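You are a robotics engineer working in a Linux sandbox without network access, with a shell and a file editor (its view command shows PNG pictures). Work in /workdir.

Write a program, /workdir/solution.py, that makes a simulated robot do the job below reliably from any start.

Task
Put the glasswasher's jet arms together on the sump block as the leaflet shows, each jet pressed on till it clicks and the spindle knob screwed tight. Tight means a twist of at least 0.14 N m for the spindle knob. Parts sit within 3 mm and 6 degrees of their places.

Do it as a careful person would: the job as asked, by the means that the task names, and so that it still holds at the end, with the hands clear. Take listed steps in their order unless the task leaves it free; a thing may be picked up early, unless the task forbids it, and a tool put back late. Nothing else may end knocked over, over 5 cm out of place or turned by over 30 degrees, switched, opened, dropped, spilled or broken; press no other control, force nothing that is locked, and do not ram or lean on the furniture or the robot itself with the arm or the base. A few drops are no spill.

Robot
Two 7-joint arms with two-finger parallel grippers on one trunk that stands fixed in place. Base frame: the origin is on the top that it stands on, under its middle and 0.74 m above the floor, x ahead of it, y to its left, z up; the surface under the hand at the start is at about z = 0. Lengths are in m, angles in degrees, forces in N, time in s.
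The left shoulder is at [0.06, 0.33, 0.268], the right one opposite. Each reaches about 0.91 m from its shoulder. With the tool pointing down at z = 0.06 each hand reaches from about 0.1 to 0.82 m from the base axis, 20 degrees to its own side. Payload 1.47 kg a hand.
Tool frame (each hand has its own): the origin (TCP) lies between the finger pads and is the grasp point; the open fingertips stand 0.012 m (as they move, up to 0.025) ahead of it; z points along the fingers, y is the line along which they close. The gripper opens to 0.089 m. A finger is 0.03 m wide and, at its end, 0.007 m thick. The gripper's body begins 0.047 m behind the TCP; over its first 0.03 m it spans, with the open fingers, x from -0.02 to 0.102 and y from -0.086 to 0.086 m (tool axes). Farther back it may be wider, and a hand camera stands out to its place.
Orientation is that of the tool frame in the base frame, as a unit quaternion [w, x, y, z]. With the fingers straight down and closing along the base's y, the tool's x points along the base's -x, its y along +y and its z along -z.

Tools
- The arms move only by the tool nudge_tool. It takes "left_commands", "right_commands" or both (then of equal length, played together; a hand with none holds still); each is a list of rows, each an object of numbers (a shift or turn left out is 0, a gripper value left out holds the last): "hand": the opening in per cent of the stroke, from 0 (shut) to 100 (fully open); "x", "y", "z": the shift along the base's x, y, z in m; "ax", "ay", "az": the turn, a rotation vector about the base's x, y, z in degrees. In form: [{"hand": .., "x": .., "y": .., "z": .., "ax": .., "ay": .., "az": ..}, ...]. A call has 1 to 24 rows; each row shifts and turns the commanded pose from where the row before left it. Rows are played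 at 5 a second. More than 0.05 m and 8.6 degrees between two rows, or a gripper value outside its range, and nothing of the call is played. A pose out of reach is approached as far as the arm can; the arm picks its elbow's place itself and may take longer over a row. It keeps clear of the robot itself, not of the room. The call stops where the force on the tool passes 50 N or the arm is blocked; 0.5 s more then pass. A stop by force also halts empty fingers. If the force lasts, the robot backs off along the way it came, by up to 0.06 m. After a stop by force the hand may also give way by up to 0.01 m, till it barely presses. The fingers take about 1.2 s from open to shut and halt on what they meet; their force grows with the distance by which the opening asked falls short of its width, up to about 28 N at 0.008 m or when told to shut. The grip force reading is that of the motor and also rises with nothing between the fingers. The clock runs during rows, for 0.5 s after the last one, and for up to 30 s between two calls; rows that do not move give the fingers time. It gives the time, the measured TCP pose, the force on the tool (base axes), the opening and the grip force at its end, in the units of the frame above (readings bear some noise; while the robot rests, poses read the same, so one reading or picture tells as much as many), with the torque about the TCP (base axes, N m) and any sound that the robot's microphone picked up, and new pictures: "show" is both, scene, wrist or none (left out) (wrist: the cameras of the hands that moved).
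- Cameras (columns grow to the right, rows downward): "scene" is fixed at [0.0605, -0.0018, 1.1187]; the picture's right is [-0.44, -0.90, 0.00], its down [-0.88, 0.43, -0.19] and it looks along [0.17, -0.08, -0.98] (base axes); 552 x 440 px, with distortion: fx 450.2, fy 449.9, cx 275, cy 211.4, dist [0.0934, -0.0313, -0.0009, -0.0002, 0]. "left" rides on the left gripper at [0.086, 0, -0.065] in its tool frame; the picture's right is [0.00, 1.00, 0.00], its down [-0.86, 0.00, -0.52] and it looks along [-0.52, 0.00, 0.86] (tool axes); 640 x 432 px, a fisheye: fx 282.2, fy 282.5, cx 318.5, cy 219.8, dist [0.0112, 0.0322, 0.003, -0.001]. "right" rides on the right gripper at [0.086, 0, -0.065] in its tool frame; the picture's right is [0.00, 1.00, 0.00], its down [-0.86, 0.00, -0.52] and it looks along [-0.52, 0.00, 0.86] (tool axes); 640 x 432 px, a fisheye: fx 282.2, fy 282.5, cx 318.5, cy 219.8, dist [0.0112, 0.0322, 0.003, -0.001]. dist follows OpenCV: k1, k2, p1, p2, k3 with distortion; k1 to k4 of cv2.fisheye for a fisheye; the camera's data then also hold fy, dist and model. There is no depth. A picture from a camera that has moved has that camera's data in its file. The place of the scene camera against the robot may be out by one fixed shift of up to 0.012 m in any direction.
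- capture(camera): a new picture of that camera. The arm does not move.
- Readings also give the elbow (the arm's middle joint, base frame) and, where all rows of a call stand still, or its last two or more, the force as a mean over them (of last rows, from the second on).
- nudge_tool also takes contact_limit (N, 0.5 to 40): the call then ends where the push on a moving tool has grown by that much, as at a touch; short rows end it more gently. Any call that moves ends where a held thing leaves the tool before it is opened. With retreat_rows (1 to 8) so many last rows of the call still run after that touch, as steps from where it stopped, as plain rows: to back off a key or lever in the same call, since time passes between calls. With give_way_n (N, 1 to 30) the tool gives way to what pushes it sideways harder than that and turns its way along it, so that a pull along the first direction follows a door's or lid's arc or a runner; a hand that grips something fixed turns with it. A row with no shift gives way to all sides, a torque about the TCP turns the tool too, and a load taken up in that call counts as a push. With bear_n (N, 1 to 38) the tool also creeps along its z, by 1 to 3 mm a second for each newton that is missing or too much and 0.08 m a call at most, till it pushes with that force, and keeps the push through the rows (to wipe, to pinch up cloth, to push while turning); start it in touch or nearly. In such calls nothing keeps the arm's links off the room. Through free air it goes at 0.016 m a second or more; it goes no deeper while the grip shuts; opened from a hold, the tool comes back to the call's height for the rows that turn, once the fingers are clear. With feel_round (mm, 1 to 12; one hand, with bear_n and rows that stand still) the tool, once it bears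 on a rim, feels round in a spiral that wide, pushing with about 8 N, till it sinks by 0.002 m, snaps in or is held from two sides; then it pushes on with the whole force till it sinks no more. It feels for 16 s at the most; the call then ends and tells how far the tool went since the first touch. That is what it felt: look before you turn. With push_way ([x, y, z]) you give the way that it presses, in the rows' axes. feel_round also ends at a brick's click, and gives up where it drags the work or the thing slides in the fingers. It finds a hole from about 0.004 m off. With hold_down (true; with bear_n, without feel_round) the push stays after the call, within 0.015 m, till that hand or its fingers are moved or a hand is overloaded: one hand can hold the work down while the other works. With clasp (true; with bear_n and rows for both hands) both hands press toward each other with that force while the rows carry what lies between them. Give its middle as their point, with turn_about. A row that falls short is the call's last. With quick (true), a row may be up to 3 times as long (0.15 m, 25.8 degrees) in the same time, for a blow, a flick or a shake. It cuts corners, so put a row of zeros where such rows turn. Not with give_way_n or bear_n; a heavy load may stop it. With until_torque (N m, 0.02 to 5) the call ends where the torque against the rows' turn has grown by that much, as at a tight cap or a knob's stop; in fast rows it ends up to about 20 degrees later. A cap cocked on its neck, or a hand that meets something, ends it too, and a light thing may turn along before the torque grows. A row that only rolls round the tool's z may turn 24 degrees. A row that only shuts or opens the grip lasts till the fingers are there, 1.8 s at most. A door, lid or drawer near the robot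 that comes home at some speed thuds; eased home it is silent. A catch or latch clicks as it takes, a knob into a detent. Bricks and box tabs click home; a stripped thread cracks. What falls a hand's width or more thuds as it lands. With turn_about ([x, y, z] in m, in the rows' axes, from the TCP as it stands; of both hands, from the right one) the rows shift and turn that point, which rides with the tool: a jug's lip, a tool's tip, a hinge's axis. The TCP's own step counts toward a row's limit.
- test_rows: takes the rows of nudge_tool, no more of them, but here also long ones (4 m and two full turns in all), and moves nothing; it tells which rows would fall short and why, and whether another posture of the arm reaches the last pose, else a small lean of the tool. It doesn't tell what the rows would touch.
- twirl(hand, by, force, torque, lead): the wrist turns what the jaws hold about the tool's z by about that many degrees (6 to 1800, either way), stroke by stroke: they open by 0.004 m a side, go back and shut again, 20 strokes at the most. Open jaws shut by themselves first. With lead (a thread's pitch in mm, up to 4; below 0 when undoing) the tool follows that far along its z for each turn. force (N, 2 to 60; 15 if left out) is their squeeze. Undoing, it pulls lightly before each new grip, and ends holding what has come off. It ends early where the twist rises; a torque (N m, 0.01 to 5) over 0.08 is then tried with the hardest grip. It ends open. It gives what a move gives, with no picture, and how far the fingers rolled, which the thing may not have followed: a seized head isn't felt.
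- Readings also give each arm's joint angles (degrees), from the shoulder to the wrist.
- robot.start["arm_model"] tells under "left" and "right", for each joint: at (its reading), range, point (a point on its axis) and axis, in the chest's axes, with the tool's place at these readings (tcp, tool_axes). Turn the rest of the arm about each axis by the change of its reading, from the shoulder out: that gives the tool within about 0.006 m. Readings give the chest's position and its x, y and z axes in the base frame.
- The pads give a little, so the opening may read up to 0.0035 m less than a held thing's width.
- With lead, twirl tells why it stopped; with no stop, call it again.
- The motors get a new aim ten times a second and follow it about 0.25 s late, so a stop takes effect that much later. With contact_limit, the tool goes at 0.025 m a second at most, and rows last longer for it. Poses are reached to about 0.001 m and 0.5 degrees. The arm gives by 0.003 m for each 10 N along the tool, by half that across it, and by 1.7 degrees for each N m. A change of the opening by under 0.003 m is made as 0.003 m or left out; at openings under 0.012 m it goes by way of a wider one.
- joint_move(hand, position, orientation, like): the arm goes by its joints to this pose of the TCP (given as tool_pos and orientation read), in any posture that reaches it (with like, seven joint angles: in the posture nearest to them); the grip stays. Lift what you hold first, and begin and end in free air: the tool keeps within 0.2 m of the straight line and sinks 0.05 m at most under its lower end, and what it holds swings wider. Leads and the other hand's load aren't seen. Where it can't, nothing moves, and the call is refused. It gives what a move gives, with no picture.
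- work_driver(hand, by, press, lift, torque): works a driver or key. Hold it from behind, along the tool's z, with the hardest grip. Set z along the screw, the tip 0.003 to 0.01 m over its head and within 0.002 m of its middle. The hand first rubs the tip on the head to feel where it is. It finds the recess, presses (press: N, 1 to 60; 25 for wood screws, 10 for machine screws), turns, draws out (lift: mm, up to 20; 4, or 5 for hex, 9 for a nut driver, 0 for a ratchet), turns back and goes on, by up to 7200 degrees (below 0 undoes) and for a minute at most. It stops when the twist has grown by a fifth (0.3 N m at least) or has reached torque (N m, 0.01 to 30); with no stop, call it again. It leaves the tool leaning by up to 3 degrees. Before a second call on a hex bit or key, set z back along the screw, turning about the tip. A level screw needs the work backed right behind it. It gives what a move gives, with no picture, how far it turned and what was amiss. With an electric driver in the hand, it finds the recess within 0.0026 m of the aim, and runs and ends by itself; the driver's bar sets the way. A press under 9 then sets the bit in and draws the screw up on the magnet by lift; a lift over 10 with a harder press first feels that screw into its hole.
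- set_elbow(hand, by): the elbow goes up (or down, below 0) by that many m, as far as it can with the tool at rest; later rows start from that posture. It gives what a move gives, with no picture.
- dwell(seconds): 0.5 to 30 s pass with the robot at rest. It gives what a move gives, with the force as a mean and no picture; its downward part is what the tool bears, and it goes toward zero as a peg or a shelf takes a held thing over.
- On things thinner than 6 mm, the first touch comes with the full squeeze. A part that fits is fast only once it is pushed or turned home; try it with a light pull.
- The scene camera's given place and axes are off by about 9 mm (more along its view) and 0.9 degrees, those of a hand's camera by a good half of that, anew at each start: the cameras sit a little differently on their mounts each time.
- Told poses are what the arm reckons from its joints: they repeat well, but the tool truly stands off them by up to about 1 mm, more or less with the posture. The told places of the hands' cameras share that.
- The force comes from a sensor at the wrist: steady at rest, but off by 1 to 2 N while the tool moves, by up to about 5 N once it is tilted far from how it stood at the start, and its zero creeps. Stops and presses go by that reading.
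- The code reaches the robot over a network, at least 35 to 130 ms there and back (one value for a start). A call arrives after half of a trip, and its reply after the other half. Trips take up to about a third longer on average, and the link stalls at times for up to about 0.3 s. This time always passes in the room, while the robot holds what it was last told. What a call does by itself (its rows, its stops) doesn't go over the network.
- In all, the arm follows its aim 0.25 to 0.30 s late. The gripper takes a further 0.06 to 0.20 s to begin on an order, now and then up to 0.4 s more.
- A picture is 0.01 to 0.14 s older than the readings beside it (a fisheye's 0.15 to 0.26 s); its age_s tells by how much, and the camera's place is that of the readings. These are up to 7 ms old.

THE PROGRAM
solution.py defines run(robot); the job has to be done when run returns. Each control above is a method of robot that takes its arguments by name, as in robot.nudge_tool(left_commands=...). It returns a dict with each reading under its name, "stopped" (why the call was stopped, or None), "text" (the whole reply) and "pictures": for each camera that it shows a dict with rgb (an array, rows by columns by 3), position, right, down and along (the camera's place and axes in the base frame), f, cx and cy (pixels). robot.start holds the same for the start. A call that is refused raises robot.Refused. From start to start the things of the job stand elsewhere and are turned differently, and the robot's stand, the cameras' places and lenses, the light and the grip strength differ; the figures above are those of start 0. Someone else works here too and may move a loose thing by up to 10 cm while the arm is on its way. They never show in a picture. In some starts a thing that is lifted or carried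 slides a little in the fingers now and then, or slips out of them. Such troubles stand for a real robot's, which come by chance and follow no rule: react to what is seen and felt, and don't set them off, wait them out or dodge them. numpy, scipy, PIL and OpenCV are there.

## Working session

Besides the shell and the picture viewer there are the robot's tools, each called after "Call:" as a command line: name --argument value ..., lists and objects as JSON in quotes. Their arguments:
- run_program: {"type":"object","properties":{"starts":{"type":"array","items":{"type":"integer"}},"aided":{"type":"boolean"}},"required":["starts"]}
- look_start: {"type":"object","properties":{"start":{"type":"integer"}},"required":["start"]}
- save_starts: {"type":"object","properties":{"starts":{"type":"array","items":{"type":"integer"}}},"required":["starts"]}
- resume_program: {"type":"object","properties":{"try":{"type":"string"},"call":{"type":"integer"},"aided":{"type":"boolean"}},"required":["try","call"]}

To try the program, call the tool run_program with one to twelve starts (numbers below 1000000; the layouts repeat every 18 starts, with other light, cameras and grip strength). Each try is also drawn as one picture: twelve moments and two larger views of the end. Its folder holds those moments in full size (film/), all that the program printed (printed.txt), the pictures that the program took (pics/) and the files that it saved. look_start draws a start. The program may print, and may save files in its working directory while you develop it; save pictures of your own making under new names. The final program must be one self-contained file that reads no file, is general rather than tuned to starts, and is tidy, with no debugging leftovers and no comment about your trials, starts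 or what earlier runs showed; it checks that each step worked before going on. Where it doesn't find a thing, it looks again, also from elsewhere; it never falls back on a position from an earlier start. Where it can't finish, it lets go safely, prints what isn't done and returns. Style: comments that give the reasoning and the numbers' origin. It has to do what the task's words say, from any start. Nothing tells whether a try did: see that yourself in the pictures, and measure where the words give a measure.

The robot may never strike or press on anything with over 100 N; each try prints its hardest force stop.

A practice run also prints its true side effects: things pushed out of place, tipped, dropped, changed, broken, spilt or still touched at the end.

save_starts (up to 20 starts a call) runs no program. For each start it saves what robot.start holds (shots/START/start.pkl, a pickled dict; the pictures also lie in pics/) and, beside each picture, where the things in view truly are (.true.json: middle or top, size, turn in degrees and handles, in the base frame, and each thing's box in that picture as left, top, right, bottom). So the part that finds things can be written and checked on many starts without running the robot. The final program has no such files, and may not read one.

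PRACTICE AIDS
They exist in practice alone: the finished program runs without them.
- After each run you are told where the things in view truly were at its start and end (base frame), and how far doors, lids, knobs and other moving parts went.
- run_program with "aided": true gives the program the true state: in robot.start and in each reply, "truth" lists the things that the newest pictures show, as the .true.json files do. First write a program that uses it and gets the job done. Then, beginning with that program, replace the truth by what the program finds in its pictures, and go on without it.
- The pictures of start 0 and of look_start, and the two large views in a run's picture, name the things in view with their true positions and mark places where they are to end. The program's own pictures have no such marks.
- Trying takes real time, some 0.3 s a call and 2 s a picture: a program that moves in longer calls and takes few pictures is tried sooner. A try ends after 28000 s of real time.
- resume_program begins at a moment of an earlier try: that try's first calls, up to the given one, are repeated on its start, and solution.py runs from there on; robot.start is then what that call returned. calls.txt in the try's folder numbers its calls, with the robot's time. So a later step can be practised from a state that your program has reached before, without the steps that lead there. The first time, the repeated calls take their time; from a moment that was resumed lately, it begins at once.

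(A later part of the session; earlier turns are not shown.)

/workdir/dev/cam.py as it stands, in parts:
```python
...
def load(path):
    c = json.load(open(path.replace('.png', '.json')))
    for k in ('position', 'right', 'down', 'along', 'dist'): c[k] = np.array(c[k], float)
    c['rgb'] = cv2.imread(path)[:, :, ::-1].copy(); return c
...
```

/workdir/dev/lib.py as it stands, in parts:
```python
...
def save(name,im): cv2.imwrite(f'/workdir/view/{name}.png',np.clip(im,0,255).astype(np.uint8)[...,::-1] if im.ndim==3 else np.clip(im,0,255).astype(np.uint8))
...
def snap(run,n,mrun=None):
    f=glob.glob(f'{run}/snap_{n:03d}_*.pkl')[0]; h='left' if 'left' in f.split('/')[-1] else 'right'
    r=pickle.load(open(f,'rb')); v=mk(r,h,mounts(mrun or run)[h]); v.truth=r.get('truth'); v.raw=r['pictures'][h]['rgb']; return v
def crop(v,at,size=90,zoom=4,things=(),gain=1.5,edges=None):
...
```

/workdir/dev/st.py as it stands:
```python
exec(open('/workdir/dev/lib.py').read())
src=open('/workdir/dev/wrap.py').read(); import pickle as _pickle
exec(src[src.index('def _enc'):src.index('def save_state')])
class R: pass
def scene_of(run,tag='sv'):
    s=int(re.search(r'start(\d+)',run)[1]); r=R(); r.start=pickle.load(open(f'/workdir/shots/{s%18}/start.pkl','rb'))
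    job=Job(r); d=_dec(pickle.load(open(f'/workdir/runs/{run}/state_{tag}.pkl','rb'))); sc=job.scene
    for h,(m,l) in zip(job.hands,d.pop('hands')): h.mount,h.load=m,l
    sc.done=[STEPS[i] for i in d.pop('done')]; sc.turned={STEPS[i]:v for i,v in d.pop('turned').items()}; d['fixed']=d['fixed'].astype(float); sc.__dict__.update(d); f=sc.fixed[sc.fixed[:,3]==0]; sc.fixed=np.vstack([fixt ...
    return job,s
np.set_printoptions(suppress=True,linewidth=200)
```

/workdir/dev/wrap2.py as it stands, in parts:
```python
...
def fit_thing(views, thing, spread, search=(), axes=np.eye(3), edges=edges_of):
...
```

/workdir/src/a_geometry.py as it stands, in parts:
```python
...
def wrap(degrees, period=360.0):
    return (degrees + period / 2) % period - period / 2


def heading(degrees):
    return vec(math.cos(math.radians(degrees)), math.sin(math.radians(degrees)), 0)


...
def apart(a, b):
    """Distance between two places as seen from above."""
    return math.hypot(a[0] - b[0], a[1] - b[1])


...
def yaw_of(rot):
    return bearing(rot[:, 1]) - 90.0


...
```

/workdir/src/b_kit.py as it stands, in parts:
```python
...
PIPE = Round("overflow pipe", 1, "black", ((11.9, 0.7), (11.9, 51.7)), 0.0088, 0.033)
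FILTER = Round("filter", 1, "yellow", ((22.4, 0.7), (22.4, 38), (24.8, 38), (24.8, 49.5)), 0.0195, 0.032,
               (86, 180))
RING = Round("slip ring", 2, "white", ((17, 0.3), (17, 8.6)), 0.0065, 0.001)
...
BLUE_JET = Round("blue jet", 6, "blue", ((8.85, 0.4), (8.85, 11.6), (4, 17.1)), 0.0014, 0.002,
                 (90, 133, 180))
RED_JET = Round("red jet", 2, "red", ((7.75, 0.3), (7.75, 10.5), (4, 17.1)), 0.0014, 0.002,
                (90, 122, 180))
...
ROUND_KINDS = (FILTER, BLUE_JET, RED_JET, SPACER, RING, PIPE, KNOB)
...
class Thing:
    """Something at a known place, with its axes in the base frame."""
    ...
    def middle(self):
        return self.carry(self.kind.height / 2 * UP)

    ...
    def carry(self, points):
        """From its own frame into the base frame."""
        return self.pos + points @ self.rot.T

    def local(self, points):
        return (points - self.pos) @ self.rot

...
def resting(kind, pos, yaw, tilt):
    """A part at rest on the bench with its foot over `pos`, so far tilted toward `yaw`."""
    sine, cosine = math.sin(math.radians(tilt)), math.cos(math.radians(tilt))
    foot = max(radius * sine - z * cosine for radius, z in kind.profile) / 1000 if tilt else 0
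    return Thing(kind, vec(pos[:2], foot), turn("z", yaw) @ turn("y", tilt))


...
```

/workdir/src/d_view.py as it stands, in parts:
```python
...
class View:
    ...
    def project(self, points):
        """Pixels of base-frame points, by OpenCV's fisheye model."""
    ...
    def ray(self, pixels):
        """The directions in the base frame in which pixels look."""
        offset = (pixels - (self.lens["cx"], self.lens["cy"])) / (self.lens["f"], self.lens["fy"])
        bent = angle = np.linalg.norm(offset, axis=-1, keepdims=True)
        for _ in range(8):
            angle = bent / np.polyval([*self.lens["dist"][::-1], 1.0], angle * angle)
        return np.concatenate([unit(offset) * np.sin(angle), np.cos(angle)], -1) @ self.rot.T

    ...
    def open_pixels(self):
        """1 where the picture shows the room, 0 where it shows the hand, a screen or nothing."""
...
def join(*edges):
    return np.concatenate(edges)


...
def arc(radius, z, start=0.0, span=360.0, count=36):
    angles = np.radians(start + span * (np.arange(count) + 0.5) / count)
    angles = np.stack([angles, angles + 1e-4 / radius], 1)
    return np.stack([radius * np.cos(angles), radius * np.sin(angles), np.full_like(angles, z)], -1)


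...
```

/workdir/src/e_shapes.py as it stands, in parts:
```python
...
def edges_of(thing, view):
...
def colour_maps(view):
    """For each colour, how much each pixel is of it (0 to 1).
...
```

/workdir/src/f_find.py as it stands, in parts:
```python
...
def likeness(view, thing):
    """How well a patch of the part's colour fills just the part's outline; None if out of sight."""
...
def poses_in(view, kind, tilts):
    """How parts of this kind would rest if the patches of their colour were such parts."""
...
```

Call:
run_program --starts '[75,77,81]' --aided true

```text
start 75: the program ran to its end; ended at 635 s after 477 calls; force stops 0; side effects: none; picture: runs/028_start75/film.png
truly, at the start (base frame, m): filter middle [0.273, -0.347, 0.025], turned 36.0 degrees; overflow pipe middle [0.426, -0.184, 0.026], turned 178.0 degrees; slip ring middle [0.289, 0.123, 0.005], turned 45.0 degrees; slip ring middle [0.259, 0.248, 0.005], turned -16.0 degrees; wash arm middle [0.47, 0.264, 0.014], turned -115.0 degrees; spacer middle [0.396, -0.359, 0.011], turned 140.0 degrees; rinse arm middle [0.351, 0.246, 0.011], turned -91.0 degrees; blue jet middle [0.378, 0.048, 0.009], turned -155.0 degrees; blue jet middle [0.128, -0.006, 0.009], turned -165.0 degrees; blue jet middle [0.165, -0.138, 0.009], turned -117.0 degrees; blue jet middle [0.218, -0.249, 0.009], turned -29.0 degrees; blue jet middle [0.106, 0.14, 0.009], turned 26.0 degrees; blue jet middle [0.219, -0.009, 0.009], turned 75.0 degrees; red jet middle [0.122, -0.064, 0.009], turned -109.0 degrees; red jet middle [0.343, -0.415, 0.009], turned 112.0 degrees; spindle knob middle [0.291, -0.532, 0.008], turned -66.0 degrees
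truly, at the end (base frame, m):

start 77: the program ran to its end; ended at 548 s after 421 calls; force stops 0; side effects: none; picture: runs/028_start77/film.png
truly, at the start (base frame, m): filter middle [0.175, -0.205, 0.025], turned -1.0 degrees; overflow pipe middle [0.339, -0.383, 0.026], turned -179.0 degrees; slip ring middle [0.297, 0.041, 0.005], turned -166.0 degrees; slip ring middle [0.108, 0.117, 0.005], turned -111.0 degrees; wash arm middle [0.399, 0.268, 0.014], turned -91.0 degrees; spacer middle [0.426, -0.265, 0.011], turned -7.0 degrees; rinse arm middle [0.307, 0.306, 0.011], turned -73.0 degrees; blue jet middle [0.147, -0.026, 0.009], turned 56.0 degrees; blue jet middle [0.49, 0.27, 0.009], turned -147.0 degrees; blue jet middle [0.234, -0.146, 0.009], turned 88.0 degrees; blue jet middle [0.423, -0.098, 0.009], turned 2.0 degrees; blue jet middle [0.2, -0.087, 0.009], turned -116.0 degrees; blue jet middle [0.359, 0.073, 0.009], turned 170.0 degrees; red jet middle [0.49, -0.454, 0.009], turned -46.0 degrees; red jet middle [0.121, -0.165, 0.009], turned -107.0 degrees; spindle knob middle [0.194, -0.404, 0.008], turned -95.0 degrees
truly, at the end (base frame, m): filter middle [0.175, -0.205, 0.025], turned -1.0 degrees; overflow pipe middle [0.216, 0.192, 0.026], turned -40.0 degrees; slip ring middle [0.297, 0.041, 0.005], turned -166.0 degrees; slip ring middle [0.108, 0.117, 0.005], turned -111.0 degrees; wash arm middle [0.399, 0.268, 0.014], turned -91.0 degrees; spacer middle [0.262, 0.225, 0.011], turned -29.0 degrees; rinse arm middle [0.307, 0.306, 0.011], turned -73.0 degrees; blue jet middle [0.229, -0.052, 0.009], turned -101.0 degrees; blue jet middle [0.541, 0.222, 0.009], turned 30.0 degrees; blue jet middle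 [0.495, 0.387, 0.009], turned 85.0 degrees; blue jet middle [0.304, 0.184, 0.009], turned 106.0 degrees; blue jet middle [0.473, 0.199, 0.009], turned 10.0 degrees; blue jet middle [0.395, 0.016, 0.009], turned 122.0 degrees; red jet middle [0.481, -0.521, 0.009], turned -49.0 degrees; red jet middle [0.121, -0.165, 0.009], turned -107.0 degrees; spindle knob middle [0.194, -0.404, 0.008], turned -95.0 degrees

start 81: the program ran to its end; ended at 570 s after 432 calls; force stops 0; side effects: none; picture: runs/028_start81/film.png
truly, at the start (base frame, m): filter middle [0.115, -0.121, 0.025], turned -20.0 degrees; overflow pipe middle [0.45, -0.294, 0.026], turned -34.0 degrees; slip ring middle [0.236, 0.33, 0.005], turned 90.0 degrees; slip ring middle [0.579, 0.12, 0.005], turned 122.0 degrees; wash arm middle [0.405, 0.267, 0.014], turned -90.0 degrees; spacer middle [0.349, -0.463, 0.011], turned 75.0 degrees; rinse arm middle [0.328, 0.246, 0.011], turned -79.0 degrees; blue jet middle [0.46, -0.129, 0.009], turned 2.0 degrees; blue jet middle [0.471, -0.18, 0.009], turned 110.0 degrees; blue jet middle [0.229, 0.091, 0.009], turned -160.0 degrees; blue jet middle [0.461, 0.326, 0.009], turned 19.0 degrees; blue jet middle [0.296, 0.01, 0.009], turned 63.0 degrees; blue jet middle [0.202, -0.145, 0.009], turned -146.0 degrees; red jet middle [0.187, -0.425, 0.009], turned 179.0 degrees; red jet middle [0.279, -0.333, 0.009], turned 157.0 degrees; spindle knob middle [0.285, -0.409, 0.008], turned -100.0 degrees
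truly, at the end (base frame, m): filter middle [0.62, 0.442, 0.024], turned -63.0 degrees; overflow pipe middle [0.219, 0.167, 0.012], turned 43.0 degrees; slip ring middle [0.236, 0.33, 0.005], turned 90.0 degrees; slip ring middle [0.579, 0.12, 0.005], turned 122.0 degrees; wash arm middle [0.405, 0.267, 0.014], turned -90.0 degrees; spacer middle [0.733, 0.236, 0.013], turned -177.0 degrees; rinse arm middle [0.328, 0.246, 0.011], turned -79.0 degrees; blue jet middle [0.467, 0.282, 0.009], turned 74.0 degrees; blue jet middle [0.241, 0.425, 0.009], turned -26.0 degrees; blue jet middle [0.239, -0.004, 0.009], turned -69.0 degrees; blue jet middle [0.122, -0.055, 0.009], turned 74.0 degrees; blue jet middle [0.272, 0.036, 0.009], turned 7.0 degrees; blue jet middle [0.346, -0.011, 0.009], turned 98.0 degrees; red jet middle [0.187, -0.425, 0.009], turned 179.0 degrees; red jet middle [0.551, 0.086, 0.008], turned -56.0 degrees; spindle knob middle [0.245, 0.136, 0.008], turned 42.0 degrees
```

```bash
cd /workdir && cat > dev/drops.py <<'E'
exec(open('/workdir/dev/st.py').read())
def last_truth(run):
    log=open(f'/workdir/runs/{run}/log.txt').read(); n=int(re.search(r'STATE drop after call (\d+)',log)[1])
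    fs=[f for f in sorted(glob.glob(f'/workdir/runs/{run}/snap_*'),key=lambda f:int(f.split('_')[-2])) if int(f.split('_')[-2])<=n]
    # the captures of the last two rounds
    nums=[int(f.split('_')[-2]) for f in fs]; k=len(nums)-1
    while k>0 and nums[k]-nums[k-1]<=9 and len(nums)-k<18: k-=1
    nums=nums[k:]; out={}
    for m in nums:
        for t in snap(f'/workdir/runs/{run}',m).truth or []:
            if t['name'] in [k.name for k in ROUND_KINDS]: out[(t['name'],tuple(np.round(np.array(t['centre'][:2])/0.004)))]=t
    return nums,list(out.values())
if sys.argv[0].endswith('drops.py'):
  for run in sys.argv[1:]:
    nums,T=last_truth(run); job,_=scene_of(run,'drop'); print(run,nums)
    found=[p for p in job.scene.loose if isinstance(p.kind,Round)]
    for t in sorted(T,key=lambda t:t['name']):
        p=min(found,key=lambda p:apart(p.middle,t['centre'])); d=apart(p.middle,t['centre'])
        print('  ',t['name'],t['centre'],'tilt',t['tilt'],'->',(p.kind.name,round(d*1e3,1),round(p.tilt),round(p.yaw)) if d<0.03 else None)
    print('   false',[(p.kind.name,p.middle.round(3),round(p.tilt)) for p in found if min(apart(p.middle,t['centre']) for t in T)>0.03])
E
python dev/drops.py 028_start75 028_start77 028_start81; grep -h "NOWAY\|^T " -B1 runs/028*/log.txt | cut -c1-150
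```

```text
028_start75 [270, 274, 278, 282, 286, 292, 296, 300, 304, 309, 313, 317, 321, 327, 331, 336, 340]
FIT find_again filter d[0.2 0.3 0. ] r[0. 0. 0.] at [ 274.9 -345.1    0. ] yaw 0.0 worth 0.07 
T the filter is not where it was
--
  #154 nudge r {'rows': '2 z+50'} -> [490.4, -453.7, 77.7] F[-0.2, 0.2, -0.1] T[-0.03, -0.03, 0.0] w0.0 g23 t199  
T the red jet is no longer between the fingers
--
FOUND filter [0.66  0.469 0.025] 180 0
NOWAYTraceback (most recent call last):
  File "/workdir/dev/drops.py", line 20, in <module>
    print('   false',[(p.kind.name,p.middle.round(3),round(p.tilt)) for p in found if min(apart(p.middle,t['centre']) for t in T)>0.03])
                                                                                      ~~~^^^^^^^^^^^^^^^^^^^^^^^^^^^^^^^^^^^^^^^^
ValueError: min() iterable argument is empty
```

```bash
cd /workdir && python - <<'E'
import pickle,glob
for run in ('75','77','81'):
    fs=sorted(glob.glob(f'runs/028_start{run}/snap_*'))
    print(run,[len(pickle.load(open(f,'rb'))['truth'] or []) for f in fs])
E
grep "FOUND\|^T \|CRASH" runs/028_start75/log.txt
```

```text
75 [16, 16, 16, 16, 16, 16, 16, 16, 16, 16, 16, 16, 16, 16, 16, 16, 16, 16, 16, 16, 16, 16, 0, 0, 0, 0, 0, 0, 0, 0, 0, 0, 0, 0, 0, 0, 0, 0, 0, 0, 0, 0, 0, 0, 0, 0, 0, 0, 0, 0, 0, 0, 0, 0, 0, 0, 0, 0, 0, 0, 0]
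77 [16, 16, 16, 16, 16, 16, 16, 16, 16, 16, 16, 16, 16, 16, 16, 16, 16, 16, 16, 16, 16, 16, 16, 16, 16, 16, 16, 16, 16, 16, 16, 16, 16, 16, 16, 16, 16, 16, 16, 16, 16, 16, 16, 16, 16, 16, 16, 16, 16, 16, 16, 16, 16, 16, 16, 16, 16]
81 [16, 16, 16, 16, 16, 16, 16, 16, 16, 16, 16, 16, 16, 16, 16, 16, 16, 0, 0, 0, 0, 0, 0, 0, 0, 0, 0, 16, 16, 16, 16, 16, 16, 16, 16, 16, 16, 16, 16, 16, 16, 16, 16, 16, 16, 16, 16, 16, 16, 16, 16, 16, 16, 16, 16, 16, 16, 16, 16, 16]
T the filter is not where it was
FOUND blue jet [0.447 0.012 0.009] 0 0
FOUND blue jet [0.551 0.209 0.009] 0 0
FOUND spindle knob [0.438 0.427 0.008] 0 0
FOUND blue jet [0.509 0.086 0.009] 0 0
FOUND red jet [ 0.257 -0.071  0.009] 0 0
FOUND filter [ 0.194 -0.313  0.025] 0 0
FOUND slip ring [0.29  0.124 0.004] 0 0
FOUND blue jet [0.194 0.141 0.009] 0 0
FOUND blue jet [ 0.218 -0.249  0.009] 0 0
FOUND spacer [0.206 0.163 0.011] 0 0
FOUND blue jet [0.205 0.275 0.009] 0 0
FOUND slip ring [0.26  0.249 0.004] 0 0
FOUND red jet [0.261 0.338 0.009] 0 0
FOUND overflow pipe [0.28  0.055 0.026] 0 0
```

View /workdir/runs/028_start75/film.png

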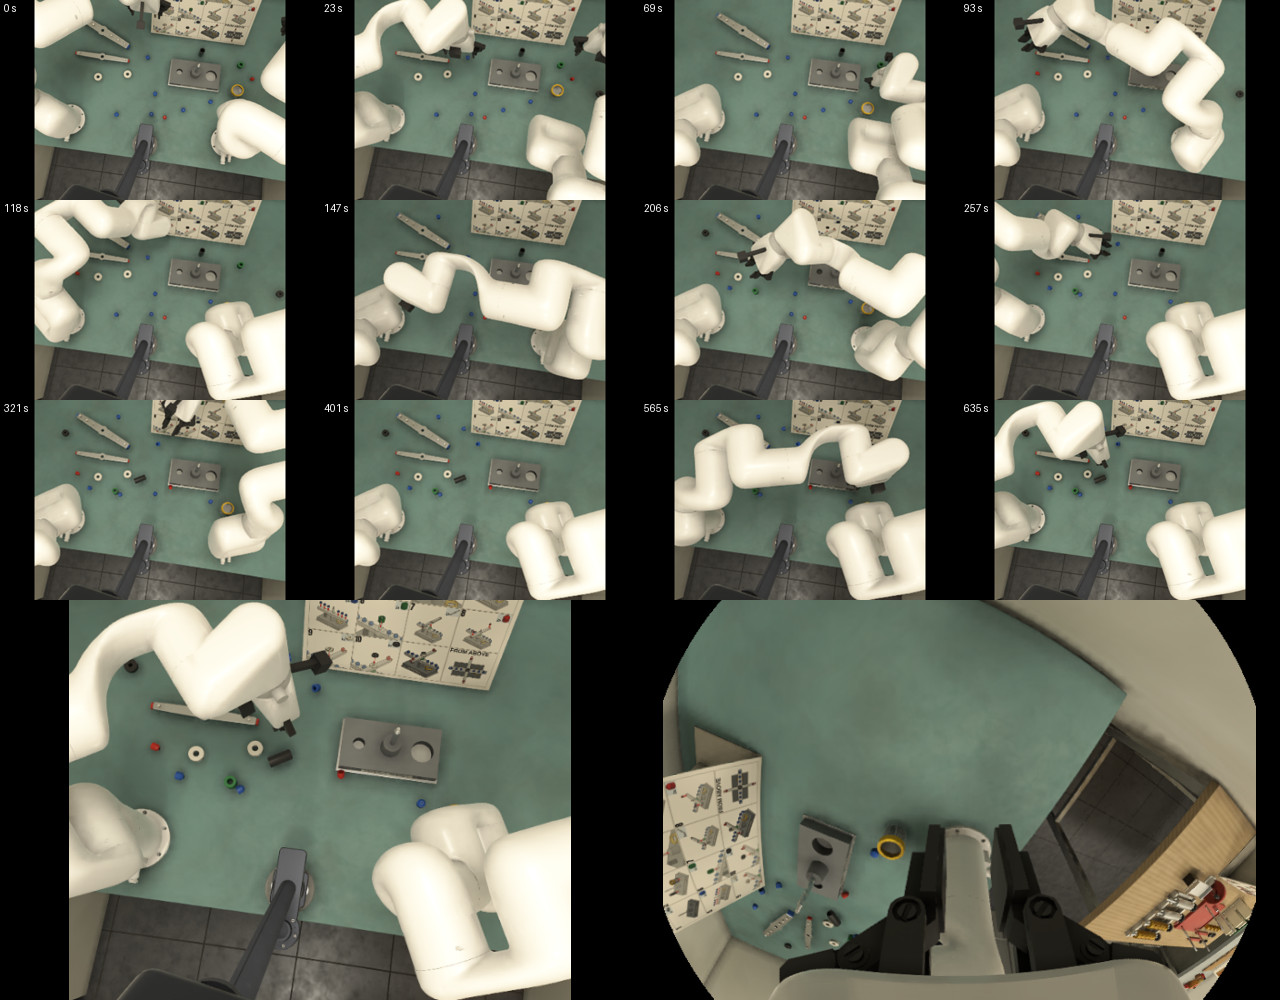

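```bash
cd /workdir && cat > dev/hovers.py <<'E'
exec(open('/workdir/dev/st.py').read())
KINDS={k.name:k for k in ROUND_KINDS}
def hovers(run):
    out=[]; cur=None
    for l in open(f'/workdir/runs/{run}/log.txt'):
        m=re.match(r'FOUND (.*?) \[(.*)\] (\d+) (-?\d+)',l)
        if m:
            k=KINDS[m[1]]; mid=np.array(m[2].split(),float); p=resting(k,(0,0),float(m[4]),float(m[3])); p.pos=p.pos+(mid-p.middle)*(1,1,0); cur=p
        m=re.match(r'HOVER (\d+)',l)
        if m:
            v=snap(f'/workdir/runs/{run}',int(m[1])); T=[t for t in v.truth or [] if t['name']==cur.kind.name]
            t=min(T,key=lambda t:apart(t['centre'],cur.middle)) if T else None
            out.append((run,int(m[1]),v,cur,t))
    return out
if sys.argv[0].endswith('hovers.py'):
    tiles=[]
    for run in sys.argv[1:]:
        for r,n,v,p,t in hovers(run):
            if p.kind is RING: continue
            big=p.kind in (PIPE,FILTER)
            im=crop(v,p.middle,80 if big else 40,2 if big else 4)[::2,::2].copy()
            cv2.putText(im,'%s/%d %d>%s'%(r[-2:],n,round(p.tilt),t and t['tilt']),(2,12),0,0.42,(255,255,0),1); tiles.append(im)
    while len(tiles)%8: tiles.append(tiles[0]*0)
    save('hov',np.vstack([np.hstack(tiles[i:i+8]) for i in range(0,len(tiles),8)]))
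E
python dev/hovers.py 028_start75 028_start77 028_start81
```

```text
(no output)
```

View /workdir/view/hov.png

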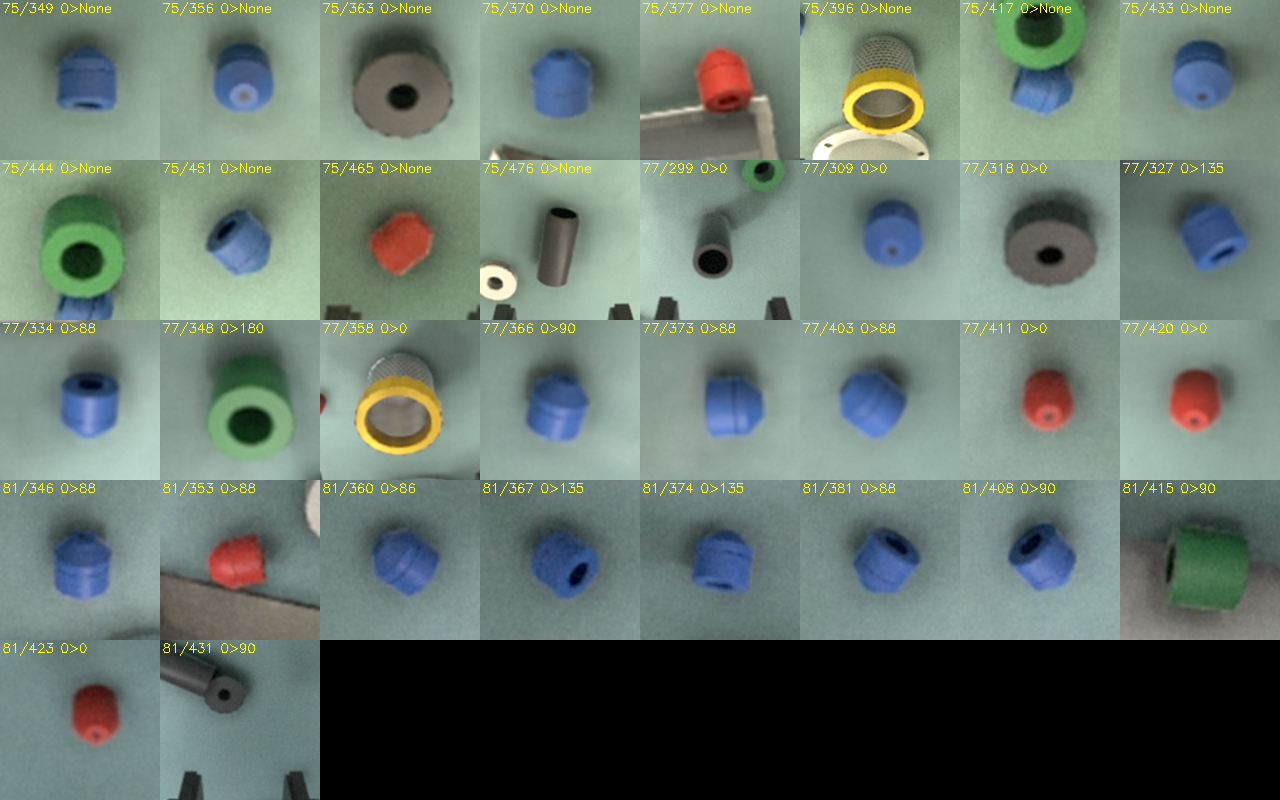

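```bash
cd /workdir && cat > dev/t.py <<'E'
exec(open('/workdir/dev/hovers.py').read())
H=[h for run in ('028_start75','028_start77','028_start81') for h in hovers(run)]
pick=[(75,349),(75,356),(75,370),(75,377),(75,451),(75,465),(77,334),(77,373),(77,411),(81,353),(81,367),(77,366)]
tiles=[]
for r,n,v,p,t in H:
    if (int(r[-2:]),n) in pick: tiles.append(crop(v,p.middle,32,5,gain=1.8))
save('hov',np.vstack([np.hstack(tiles[i:i+4]) for i in range(0,12,4)]))
E
python dev/t.py
```

```text
(no output)
```

View /workdir/view/hov.png

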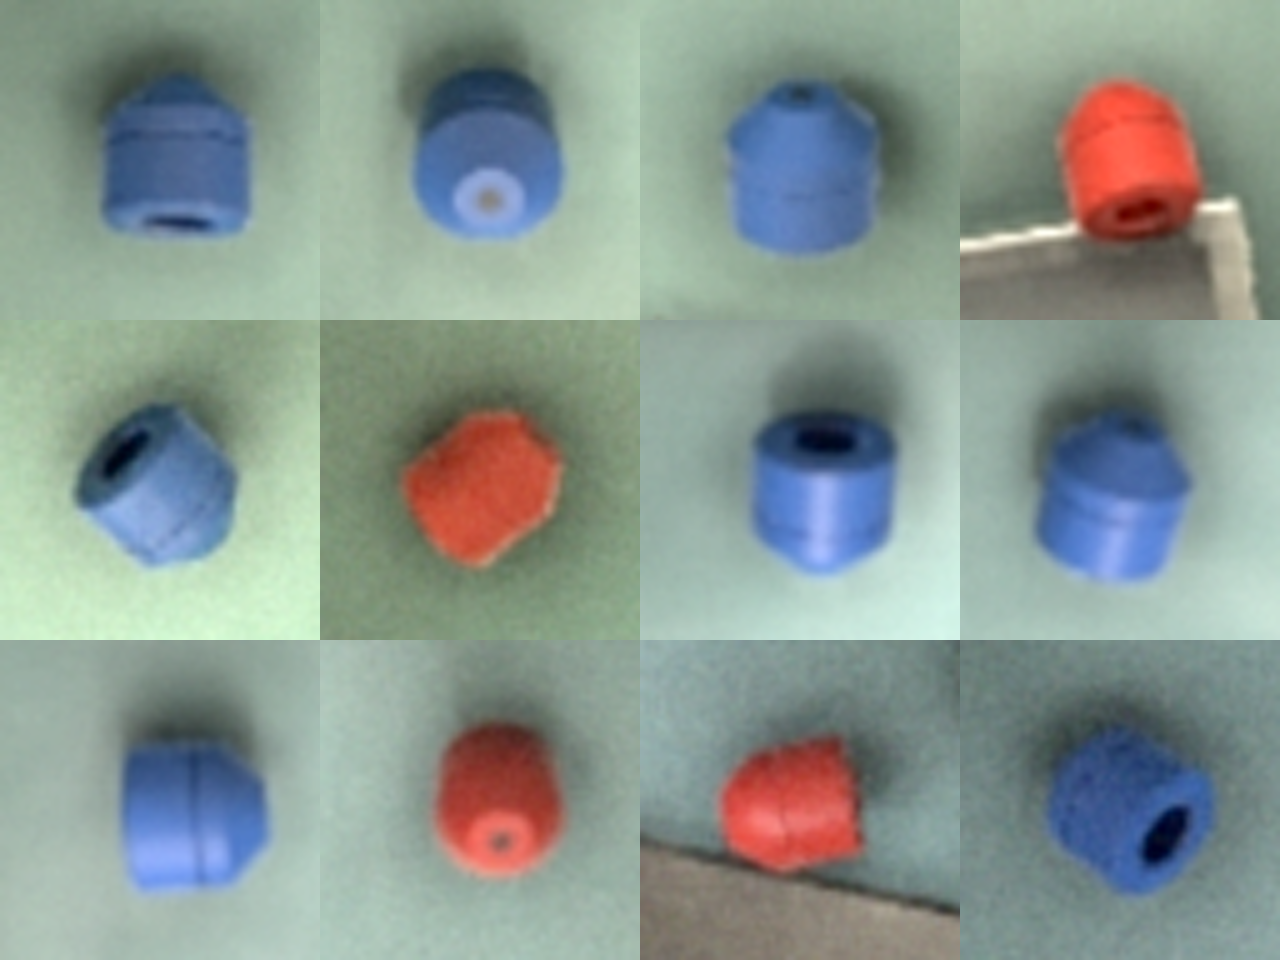

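```bash
cd /workdir && cat > dev/t.py <<'E'
exec(open('/workdir/dev/hovers.py').read())
H=[h for run in ('028_start75','028_start77','028_start81') for h in hovers(run)]
SOCK={BLUE_JET:0.0040,RED_JET:0.0030}
def edges2(thing,view):
    e=edges_of(thing,view); eye=thing.local(view.pos)
    if thing.kind in SOCK:
        k=thing.kind
        if eye[2]<0: e=join(e,arc(SOCK[k],0.0004,count=24))
    return e
for r,n,v,p,t in H:
    if p.kind is RING: continue
    t0=time.time(); k=p.kind
    up,w0=fit_thing([v],resting(k,p.middle,0,0),(0.003,0.003,0,0,0,0),((0,0.009,0.001),(1,0.009,0.001)))
    cands=[q for q in poses_in(v,k,(0,*k.tilts)) if apart(q.middle,p.middle)<0.02]
    res=[]
    for q in cands:
        s,w=fit_thing([v],q,(0.002,0.002,0,0,0,8*(q.tilt%180>1)),edges=edges2); res.append((w,round(s.tilt),round(s.yaw),likeness(v,s) or 0,s))
    res.sort(key=lambda x:-x[0]); best={}
    for x in res: best.setdefault(x[1],x)
    rel=lambda x:round(wrap(x[2]-yaw_of(v.tool_rot)))
    print(r[-2:],n,k.name[:6],'T',t and t['tilt'],'up %.2f'%w0,' | '.join('%d@%d w%.2f l%.2f'%(x[1],rel(x),x[0],x[3]) for x in best.values()),'t%.1f'%(time.time()-t0))
E
python dev/t.py
```

```text
75 349 blue j T None up 0.55 90@86 w0.70 l0.92 | 133@86 w0.48 l0.82 | 180@-140 w0.44 l0.86 | 0@-140 w0.37 l0.82 t0.8
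75 356 blue j T None up 0.91 0@-170 w0.92 l0.92 | 133@-5 w0.55 l0.90 | 90@-81 w0.50 l0.86 | 180@-170 w0.49 l0.77 t0.7
75 363 spindl T None up 0.72 0@170 w0.76 l0.88 | 90@177 w0.45 l0.82 t0.4
75 370 blue j T None up 0.41 133@-1 w0.49 l0.96 | 90@52 w0.45 l0.81 | 0@70 w0.36 l0.95 | 180@70 w0.27 l0.79 t0.8
75 377 red je T None up 0.47 122@15 w0.65 l0.94 | 90@-94 w0.56 l0.80 | 180@10 w0.51 l0.96 | 0@10 w0.45 l0.93 t0.8
75 396 filter T None up 0.81 0@170 w0.37 l0.92 | 86@31 w0.36 l0.17 t0.2
75 417 blue j T None up 0.48 90@68 w0.59 l0.75 | 133@46 w0.54 l0.69 | 180@120 w0.48 l0.66 | 0@120 w0.38 l0.72 t0.8
75 433 blue j T None up 0.79 0@100 w0.83 l0.93 | 90@-98 w0.58 l0.81 | 133@-40 w0.45 l0.76 | 180@100 w0.42 l0.67 t0.7
75 444 spacer T None up 0.77 0@120 w0.79 l0.94 | 90@-17 w0.42 l0.88 t0.4
75 451 blue j T None up 0.53 133@17 w0.62 l0.93 | 90@-137 w0.58 l0.70 | 180@140 w0.52 l0.69 | 0@140 w0.38 l0.82 t0.8
75 465 red je T None up 0.32 122@-140 w0.62 l0.76 | 90@-123 w0.58 l0.68 | 0@-120 w0.34 l0.89 | 180@-120 w0.31 l0.83 t0.8
75 476 overfl T None up 0.25 90@172 w0.41 l0.83 | 0@-130 w0.19 l0.54 t0.5
77 299 overfl T 0 up 0.75 0@110 w0.47 l0.73 | 90@168 w0.32 l0.66 t0.6
77 309 blue j T 0 up 0.85 0@-140 w0.86 l0.93 | 180@-140 w0.65 l0.89 | 90@-100 w0.57 l0.87 | 133@4 w0.55 l0.93 t0.7
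77 318 spindl T 0 up 0.75 0@-150 w0.71 l0.93 | 90@1 w0.46 l0.85 t0.5
77 327 blue j T 135 up 0.45 90@32 w0.52 l0.75 | 133@-131 w0.52 l0.82 | 0@-110 w0.37 l0.74 | 180@-110 w0.31 l0.80 t0.8
77 334 blue j T 88 up 0.52 90@89 w0.68 l0.85 | 0@160 w0.50 l0.93 | 133@90 w0.50 l0.75 | 180@160 w0.33 l0.79 t0.8
77 348 spacer T 180 up 0.67 0@180 w0.66 l0.61 | 90@-97 w0.46 l0.65 t0.4
77 358 filter T 0 up 0.72 0@140 w0.71 l0.98 | 86@43 w0.25 l0.00 t0.2
77 366 blue j T 90 up 0.38 90@-105 w0.60 l0.86 | 133@-8 w0.55 l0.98 | 0@170 w0.43 l0.80 | 180@170 w0.29 l0.90 t0.7
77 373 blue j T 88 up 0.63 0@180 w0.68 l0.88 | 90@-1 w0.64 l0.82 | 133@29 w0.53 l0.86 | 180@180 w0.47 l0.80 t0.7
77 403 blue j T 88 up 0.36 133@16 w0.51 l0.96 | 90@-30 w0.45 l0.83 | 0@110 w0.40 l0.82 | 180@110 w0.40 l0.88 t0.7
77 411 red je T 0 up 0.70 0@-160 w0.70 l0.81 | 90@-95 w0.57 l0.68 | 122@-144 w0.56 l0.76 | 180@-160 w0.52 l0.76 t0.7
77 420 red je T 0 up 0.82 0@120 w0.88 l0.84 | 122@129 w0.66 l0.82 | 90@97 w0.51 l0.71 | 180@120 w0.35 l0.72 t0.6
81 346 blue j T 88 up 0.48 90@89 w0.54 l0.88 | 0@-170 w0.48 l0.84 | 133@-7 w0.48 l0.95 | 180@-170 w0.40 l0.90 t0.8
81 353 red je T 88 up 0.55 90@94 w0.63 l0.85 | 122@-161 w0.63 l0.77 | 180@70 w0.48 l0.77 | 0@70 w0.40 l0.79 t0.7
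81 360 blue j T 86 up 0.39 90@-58 w0.50 l0.85 | 133@93 w0.46 l0.85 | 0@-130 w0.37 l0.83 | 180@-130 w0.33 l0.81 t0.8
81 367 blue j T 135 up 0.38 133@16 w0.53 l0.96 | 90@87 w0.49 l0.79 | 0@-130 w0.27 l0.81 | 180@-130 w0.23 l0.79 t0.7
81 374 blue j T 135 up 0.43 90@-99 w0.64 l0.93 | 133@44 w0.46 l0.84 | 0@-100 w0.42 l0.81 | 180@-100 w0.40 l0.85 t0.8
81 381 blue j T 88 up 0.39 133@-11 w0.57 l0.95 | 90@149 w0.56 l0.73 | 0@-130 w0.42 l0.90 | 180@-130 w0.31 l0.85 t0.8
81 408 blue j T 90 up 0.47 90@-18 w0.61 l0.69 | 133@-169 w0.53 l0.75 | 0@150 w0.47 l0.75 | 180@150 w0.38 l0.64 t0.8
81 415 spacer T 90 up 0.36 90@81 w0.55 l0.86 | 0@-20 w0.29 l0.75 t0.4
81 423 red je T 0 up 0.88 0@-140 w0.89 l0.85 | 90@0 w0.61 l0.81 | 122@128 w0.61 l0.82 | 180@-140 w0.32 l0.72 t0.8
81 431 overfl T 90 up 0.06  t0.2
```

```bash
cd /workdir && cat > dev/t.py <<'E'
exec(open('/workdir/dev/hovers.py').read())
H=[h for run in ('028_start75','028_start77','028_start81') for h in hovers(run)]
WAYS=np.array([heading(a)[:2] for a in range(0,360,10)])
FORM=np.c_[WAYS,np.ones(36)]
def outline(v,part):
    mask=(colour_maps(v)[part.kind.colour]*v.open_pixels()).astype(np.float32)
    big=cv2.resize(mask,None,fx=3,fy=3)>0.5
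    cs=[(c[:,0]+0.5)/3-0.5 for c in cv2.findContours(big.astype(np.uint8),cv2.RETR_EXTERNAL,cv2.CHAIN_APPROX_NONE)[0] if len(c)>120]
    return min(cs,key=lambda c:np.linalg.norm(c.mean(0)-v.project(part.middle)))
def match(v,pts,q):
    k=q.kind; rims=join(*(arc(r/1000,z/1000)[:,0] for r,z in (k.profile[2:] if k is FILTER else k.profile)))
    for _ in range(2):
        gap=(pts@WAYS.T).max(0)-(v.project(q.carry(rims))@WAYS.T).max(0)
        c=np.linalg.lstsq(FORM,gap,rcond=None)[0]; mid=q.middle; way=v.ray(v.project(mid)+c[:2])
        q=Thing(k,q.pos+v.pos+way*(mid[2]-v.pos[2])/way[2]-mid,q.rot)
    return np.std(gap-FORM@c),c[2],q
for r,n,v,p,t in H:
    if p.kind is RING: continue
    t0=time.time(); k=p.kind; pts=outline(v,p); res=[]
    for tilt in (0,*k.tilts):
        for yaw in (range(0,360,6) if tilt%180 else (0,)):
            q=resting(k,p.middle,yaw,tilt); q.pos=q.pos+(p.middle-q.middle)*(1,1,0)
            res.append(match(v,pts,q))
    res.sort(key=lambda x:x[0]); best={}
    for x in res: best.setdefault(round(x[2].tilt),x)
    rel=lambda x:round(wrap(x[2].yaw-yaw_of(v.tool_rot)))
    print(r[-2:],n,k.name[:6],'T',t and t['tilt'],' | '.join('%d@%d e%.2f c%.1f w%.2f'%(tl,rel(x),x[0],x[1],fit_thing([v],x[2],(0.001,0.001,0,0,0,0))[1]) for tl,x in best.items()),'d',t and (1e3*(res[0][2].middle-t['centre'])).round(1))
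E
python dev/t.py
```

```text
75 349 blue j T None 133@178 e0.39 c-0.7 w0.67 | 90@178 e0.62 c-0.9 w0.57 | 0@-140 e0.91 c-0.2 w0.51 | 180@-140 e0.91 c-0.8 w0.58 d None
75 356 blue j T None 180@-170 e0.49 c-1.1 w0.71 | 0@-170 e0.50 c-0.6 w0.92 | 90@-176 e0.61 c-1.3 w0.40 | 133@4 e0.78 c-0.5 w0.69 d None
75 363 spindl T None 0@170 e0.72 c0.3 w0.67 | 90@8 e2.57 c0.1 w0.43 d None
75 370 blue j T None 90@178 e0.30 c-0.5 w0.67 | 0@70 e0.40 c0.2 w0.42 | 180@70 e0.41 c-0.3 w0.66 | 133@-2 e0.50 c0.3 w0.57 d None
75 377 red je T None 90@-164 e0.47 c-0.7 w0.54 | 180@10 e0.67 c0.4 w0.60 | 0@10 e0.68 c0.9 w0.43 | 122@10 e0.71 c0.2 w0.47 d None
75 396 filter T None 0@170 e0.37 c0.2 w0.81 | 180@170 e0.72 c9.1 w0.25 | 86@2 e1.09 c4.6 w0.41 d None
75 417 blue j T None 133@60 e0.83 c-2.2 w0.34 | 90@-114 e1.50 c-2.0 w0.35 | 0@120 e1.84 c-1.5 w0.42 | 180@120 e1.86 c-2.0 w0.40 d None
75 433 blue j T None 0@100 e0.39 c-0.5 w0.80 | 180@100 e0.40 c-1.2 w0.68 | 90@-176 e0.59 c-1.2 w0.41 | 133@4 e0.66 c0.0 w0.42 d None
75 444 spacer T None 0@120 e0.51 c-0.8 w0.77 | 90@0 e1.67 c-1.8 w0.38 d None
75 451 blue j T None 90@38 e0.39 c-1.0 w0.79 | 133@14 e0.65 c-0.2 w0.69 | 0@140 e0.94 c-0.6 w0.57 | 180@140 e0.96 c-1.2 w0.49 d None
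75 465 red je T None 90@132 e0.49 c-0.9 w0.73 | 122@-30 e0.63 c-0.1 w0.57 | 0@-120 e1.45 c0.4 w0.29 | 180@-120 e1.46 c-0.1 w0.41 d None
75 476 overfl T None 90@170 e1.18 c-0.1 w0.44 | 0@-130 e3.31 c3.4 w0.15 d None
77 299 overfl T 0 0@110 e1.75 c-0.3 w0.73 | 90@170 e2.70 c-3.9 w0.24 d [ 1.3  1.3 -0.2]
77 309 blue j T 0 180@-140 e0.35 c-1.2 w0.77 | 0@-140 e0.35 c-0.7 w0.83 | 90@-176 e0.55 c-1.4 w0.45 | 133@4 e0.61 c-0.7 w0.65 d [ 3.9 -2.8 -0.4]
77 318 spindl T 0 0@-150 e0.77 c-0.8 w0.74 | 90@0 e1.02 c-2.0 w0.48 d [ 2.1 -1.4 -0.5]
77 327 blue j T 135 133@-140 e0.35 c-0.3 w0.74 | 90@-152 e0.46 c-0.4 w0.61 | 0@-110 e1.17 c0.3 w0.34 | 180@-110 e1.18 c-0.3 w0.34 d [ 0.9 -2.  -0.2]
77 334 blue j T 88 90@-2 e0.36 c-1.0 w0.88 | 133@-2 e0.53 c-0.4 w0.63 | 0@160 e0.61 c-0.4 w0.59 | 180@160 e0.63 c-1.0 w0.47 d [ 1.4 -0.2 -0.2]
77 348 spacer T 180 0@180 e1.14 c-3.5 w0.66 | 90@-12 e1.66 c-4.4 w0.26 d [ 3.8  0.4 -0.3]
77 358 filter T 0 0@140 e0.29 c-0.0 w0.71 | 180@140 e0.56 c8.7 w0.31 | 86@176 e1.52 c6.4 w0.24 d [ 1.8 -0.6 -0.3]
77 366 blue j T 90 90@170 e0.27 c-0.5 w0.64 | 180@170 e0.47 c-0.3 w0.62 | 0@170 e0.48 c0.2 w0.48 | 133@-4 e0.62 c0.3 w0.61 d [ 2.6  0.9 -0.1]
77 373 blue j T 88 90@96 e0.41 c-0.7 w0.77 | 133@66 e0.91 c-1.0 w0.63 | 0@180 e1.01 c-0.4 w0.46 | 180@180 e1.02 c-0.9 w0.50 d [ 1.7 -0.  -0.1]
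77 403 blue j T 88 133@-106 e0.43 c-0.7 w0.81 | 90@-136 e0.48 c-0.6 w0.71 | 0@110 e1.07 c0.0 w0.46 | 180@110 e1.09 c-0.5 w0.49 d [ 0.8  0.4 -0.2]
77 411 red je T 0 180@-160 e0.36 c-1.9 w0.70 | 0@-160 e0.36 c-1.4 w0.69 | 122@8 e0.54 c-1.7 w0.73 | 90@-172 e0.72 c-2.8 w0.40 d [ 3.9 -1.5 -0.4]
77 420 red je T 0 0@120 e0.36 c-1.5 w0.89 | 180@120 e0.40 c-1.9 w0.73 | 122@-6 e0.48 c-1.2 w0.71 | 90@174 e0.66 c-2.3 w0.46 d [ 0.3 -0.3 -0.4]
81 346 blue j T 88 90@178 e0.18 c-0.4 w0.85 | 180@-170 e0.37 c-0.3 w0.61 | 0@-170 e0.37 c0.2 w0.56 | 133@-2 e0.59 c0.5 w0.55 d [ 0.5  0.8 -0.1]
81 353 red je T 88 90@-74 e0.52 c-1.0 w0.48 | 122@-44 e0.57 c-0.4 w0.77 | 180@70 e1.41 c-0.7 w0.49 | 0@70 e1.73 c-0.4 w0.56 d [ 0.3 -0.7 -0.2]
81 360 blue j T 86 90@-130 e0.37 c-0.6 w0.81 | 133@-106 e0.41 c-0.6 w0.71 | 0@-130 e1.30 c0.0 w0.40 | 180@-130 e1.32 c-0.5 w0.47 d [ 0.7  0.3 -0.1]
81 367 blue j T 135 133@-100 e0.38 c-0.2 w0.64 | 90@-130 e0.53 c-0.2 w0.49 | 0@-130 e1.20 c0.4 w0.46 | 180@-130 e1.22 c-0.2 w0.50 d [ 0.5  0.  -0.2]
81 374 blue j T 135 133@170 e0.58 c-0.4 w0.71 | 90@176 e0.83 c-0.7 w0.61 | 0@-100 e0.96 c0.0 w0.42 | 180@-100 e0.97 c-0.5 w0.55 d [ 0.6 -0.2 -0.2]
81 381 blue j T 88 90@-28 e0.46 c-0.8 w0.75 | 133@-16 e0.57 c-0.3 w0.65 | 0@-130 e1.09 c-0.3 w0.45 | 180@-130 e1.11 c-0.9 w0.37 d [ 0.3 -0.1 -0.1]
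81 408 blue j T 90 90@36 e0.32 c-0.6 w0.74 | 133@6 e0.60 c0.4 w0.48 | 0@150 e1.00 c-0.2 w0.46 | 180@150 e1.01 c-0.7 w0.45 d [-0.1  0.3 -0.1]
81 415 spacer T 90 90@-104 e0.41 c-2.0 w0.49 | 0@-20 e1.34 c-2.3 w0.40 d [ 0.6  1.7 -0.1]
81 423 red je T 0 0@-140 e0.38 c-1.4 w0.89 | 180@-140 e0.46 c-1.7 w0.65 | 90@-176 e0.50 c-1.9 w0.46 | 122@4 e0.65 c-0.7 w0.66 d [ 0.4 -1.  -0.4]
81 431 overfl T 90 90@62 e4.85 c12.2 w0.32 | 0@110 e14.19 c19.9 w0.26 d [10.2 -7.9 -0.1]
```

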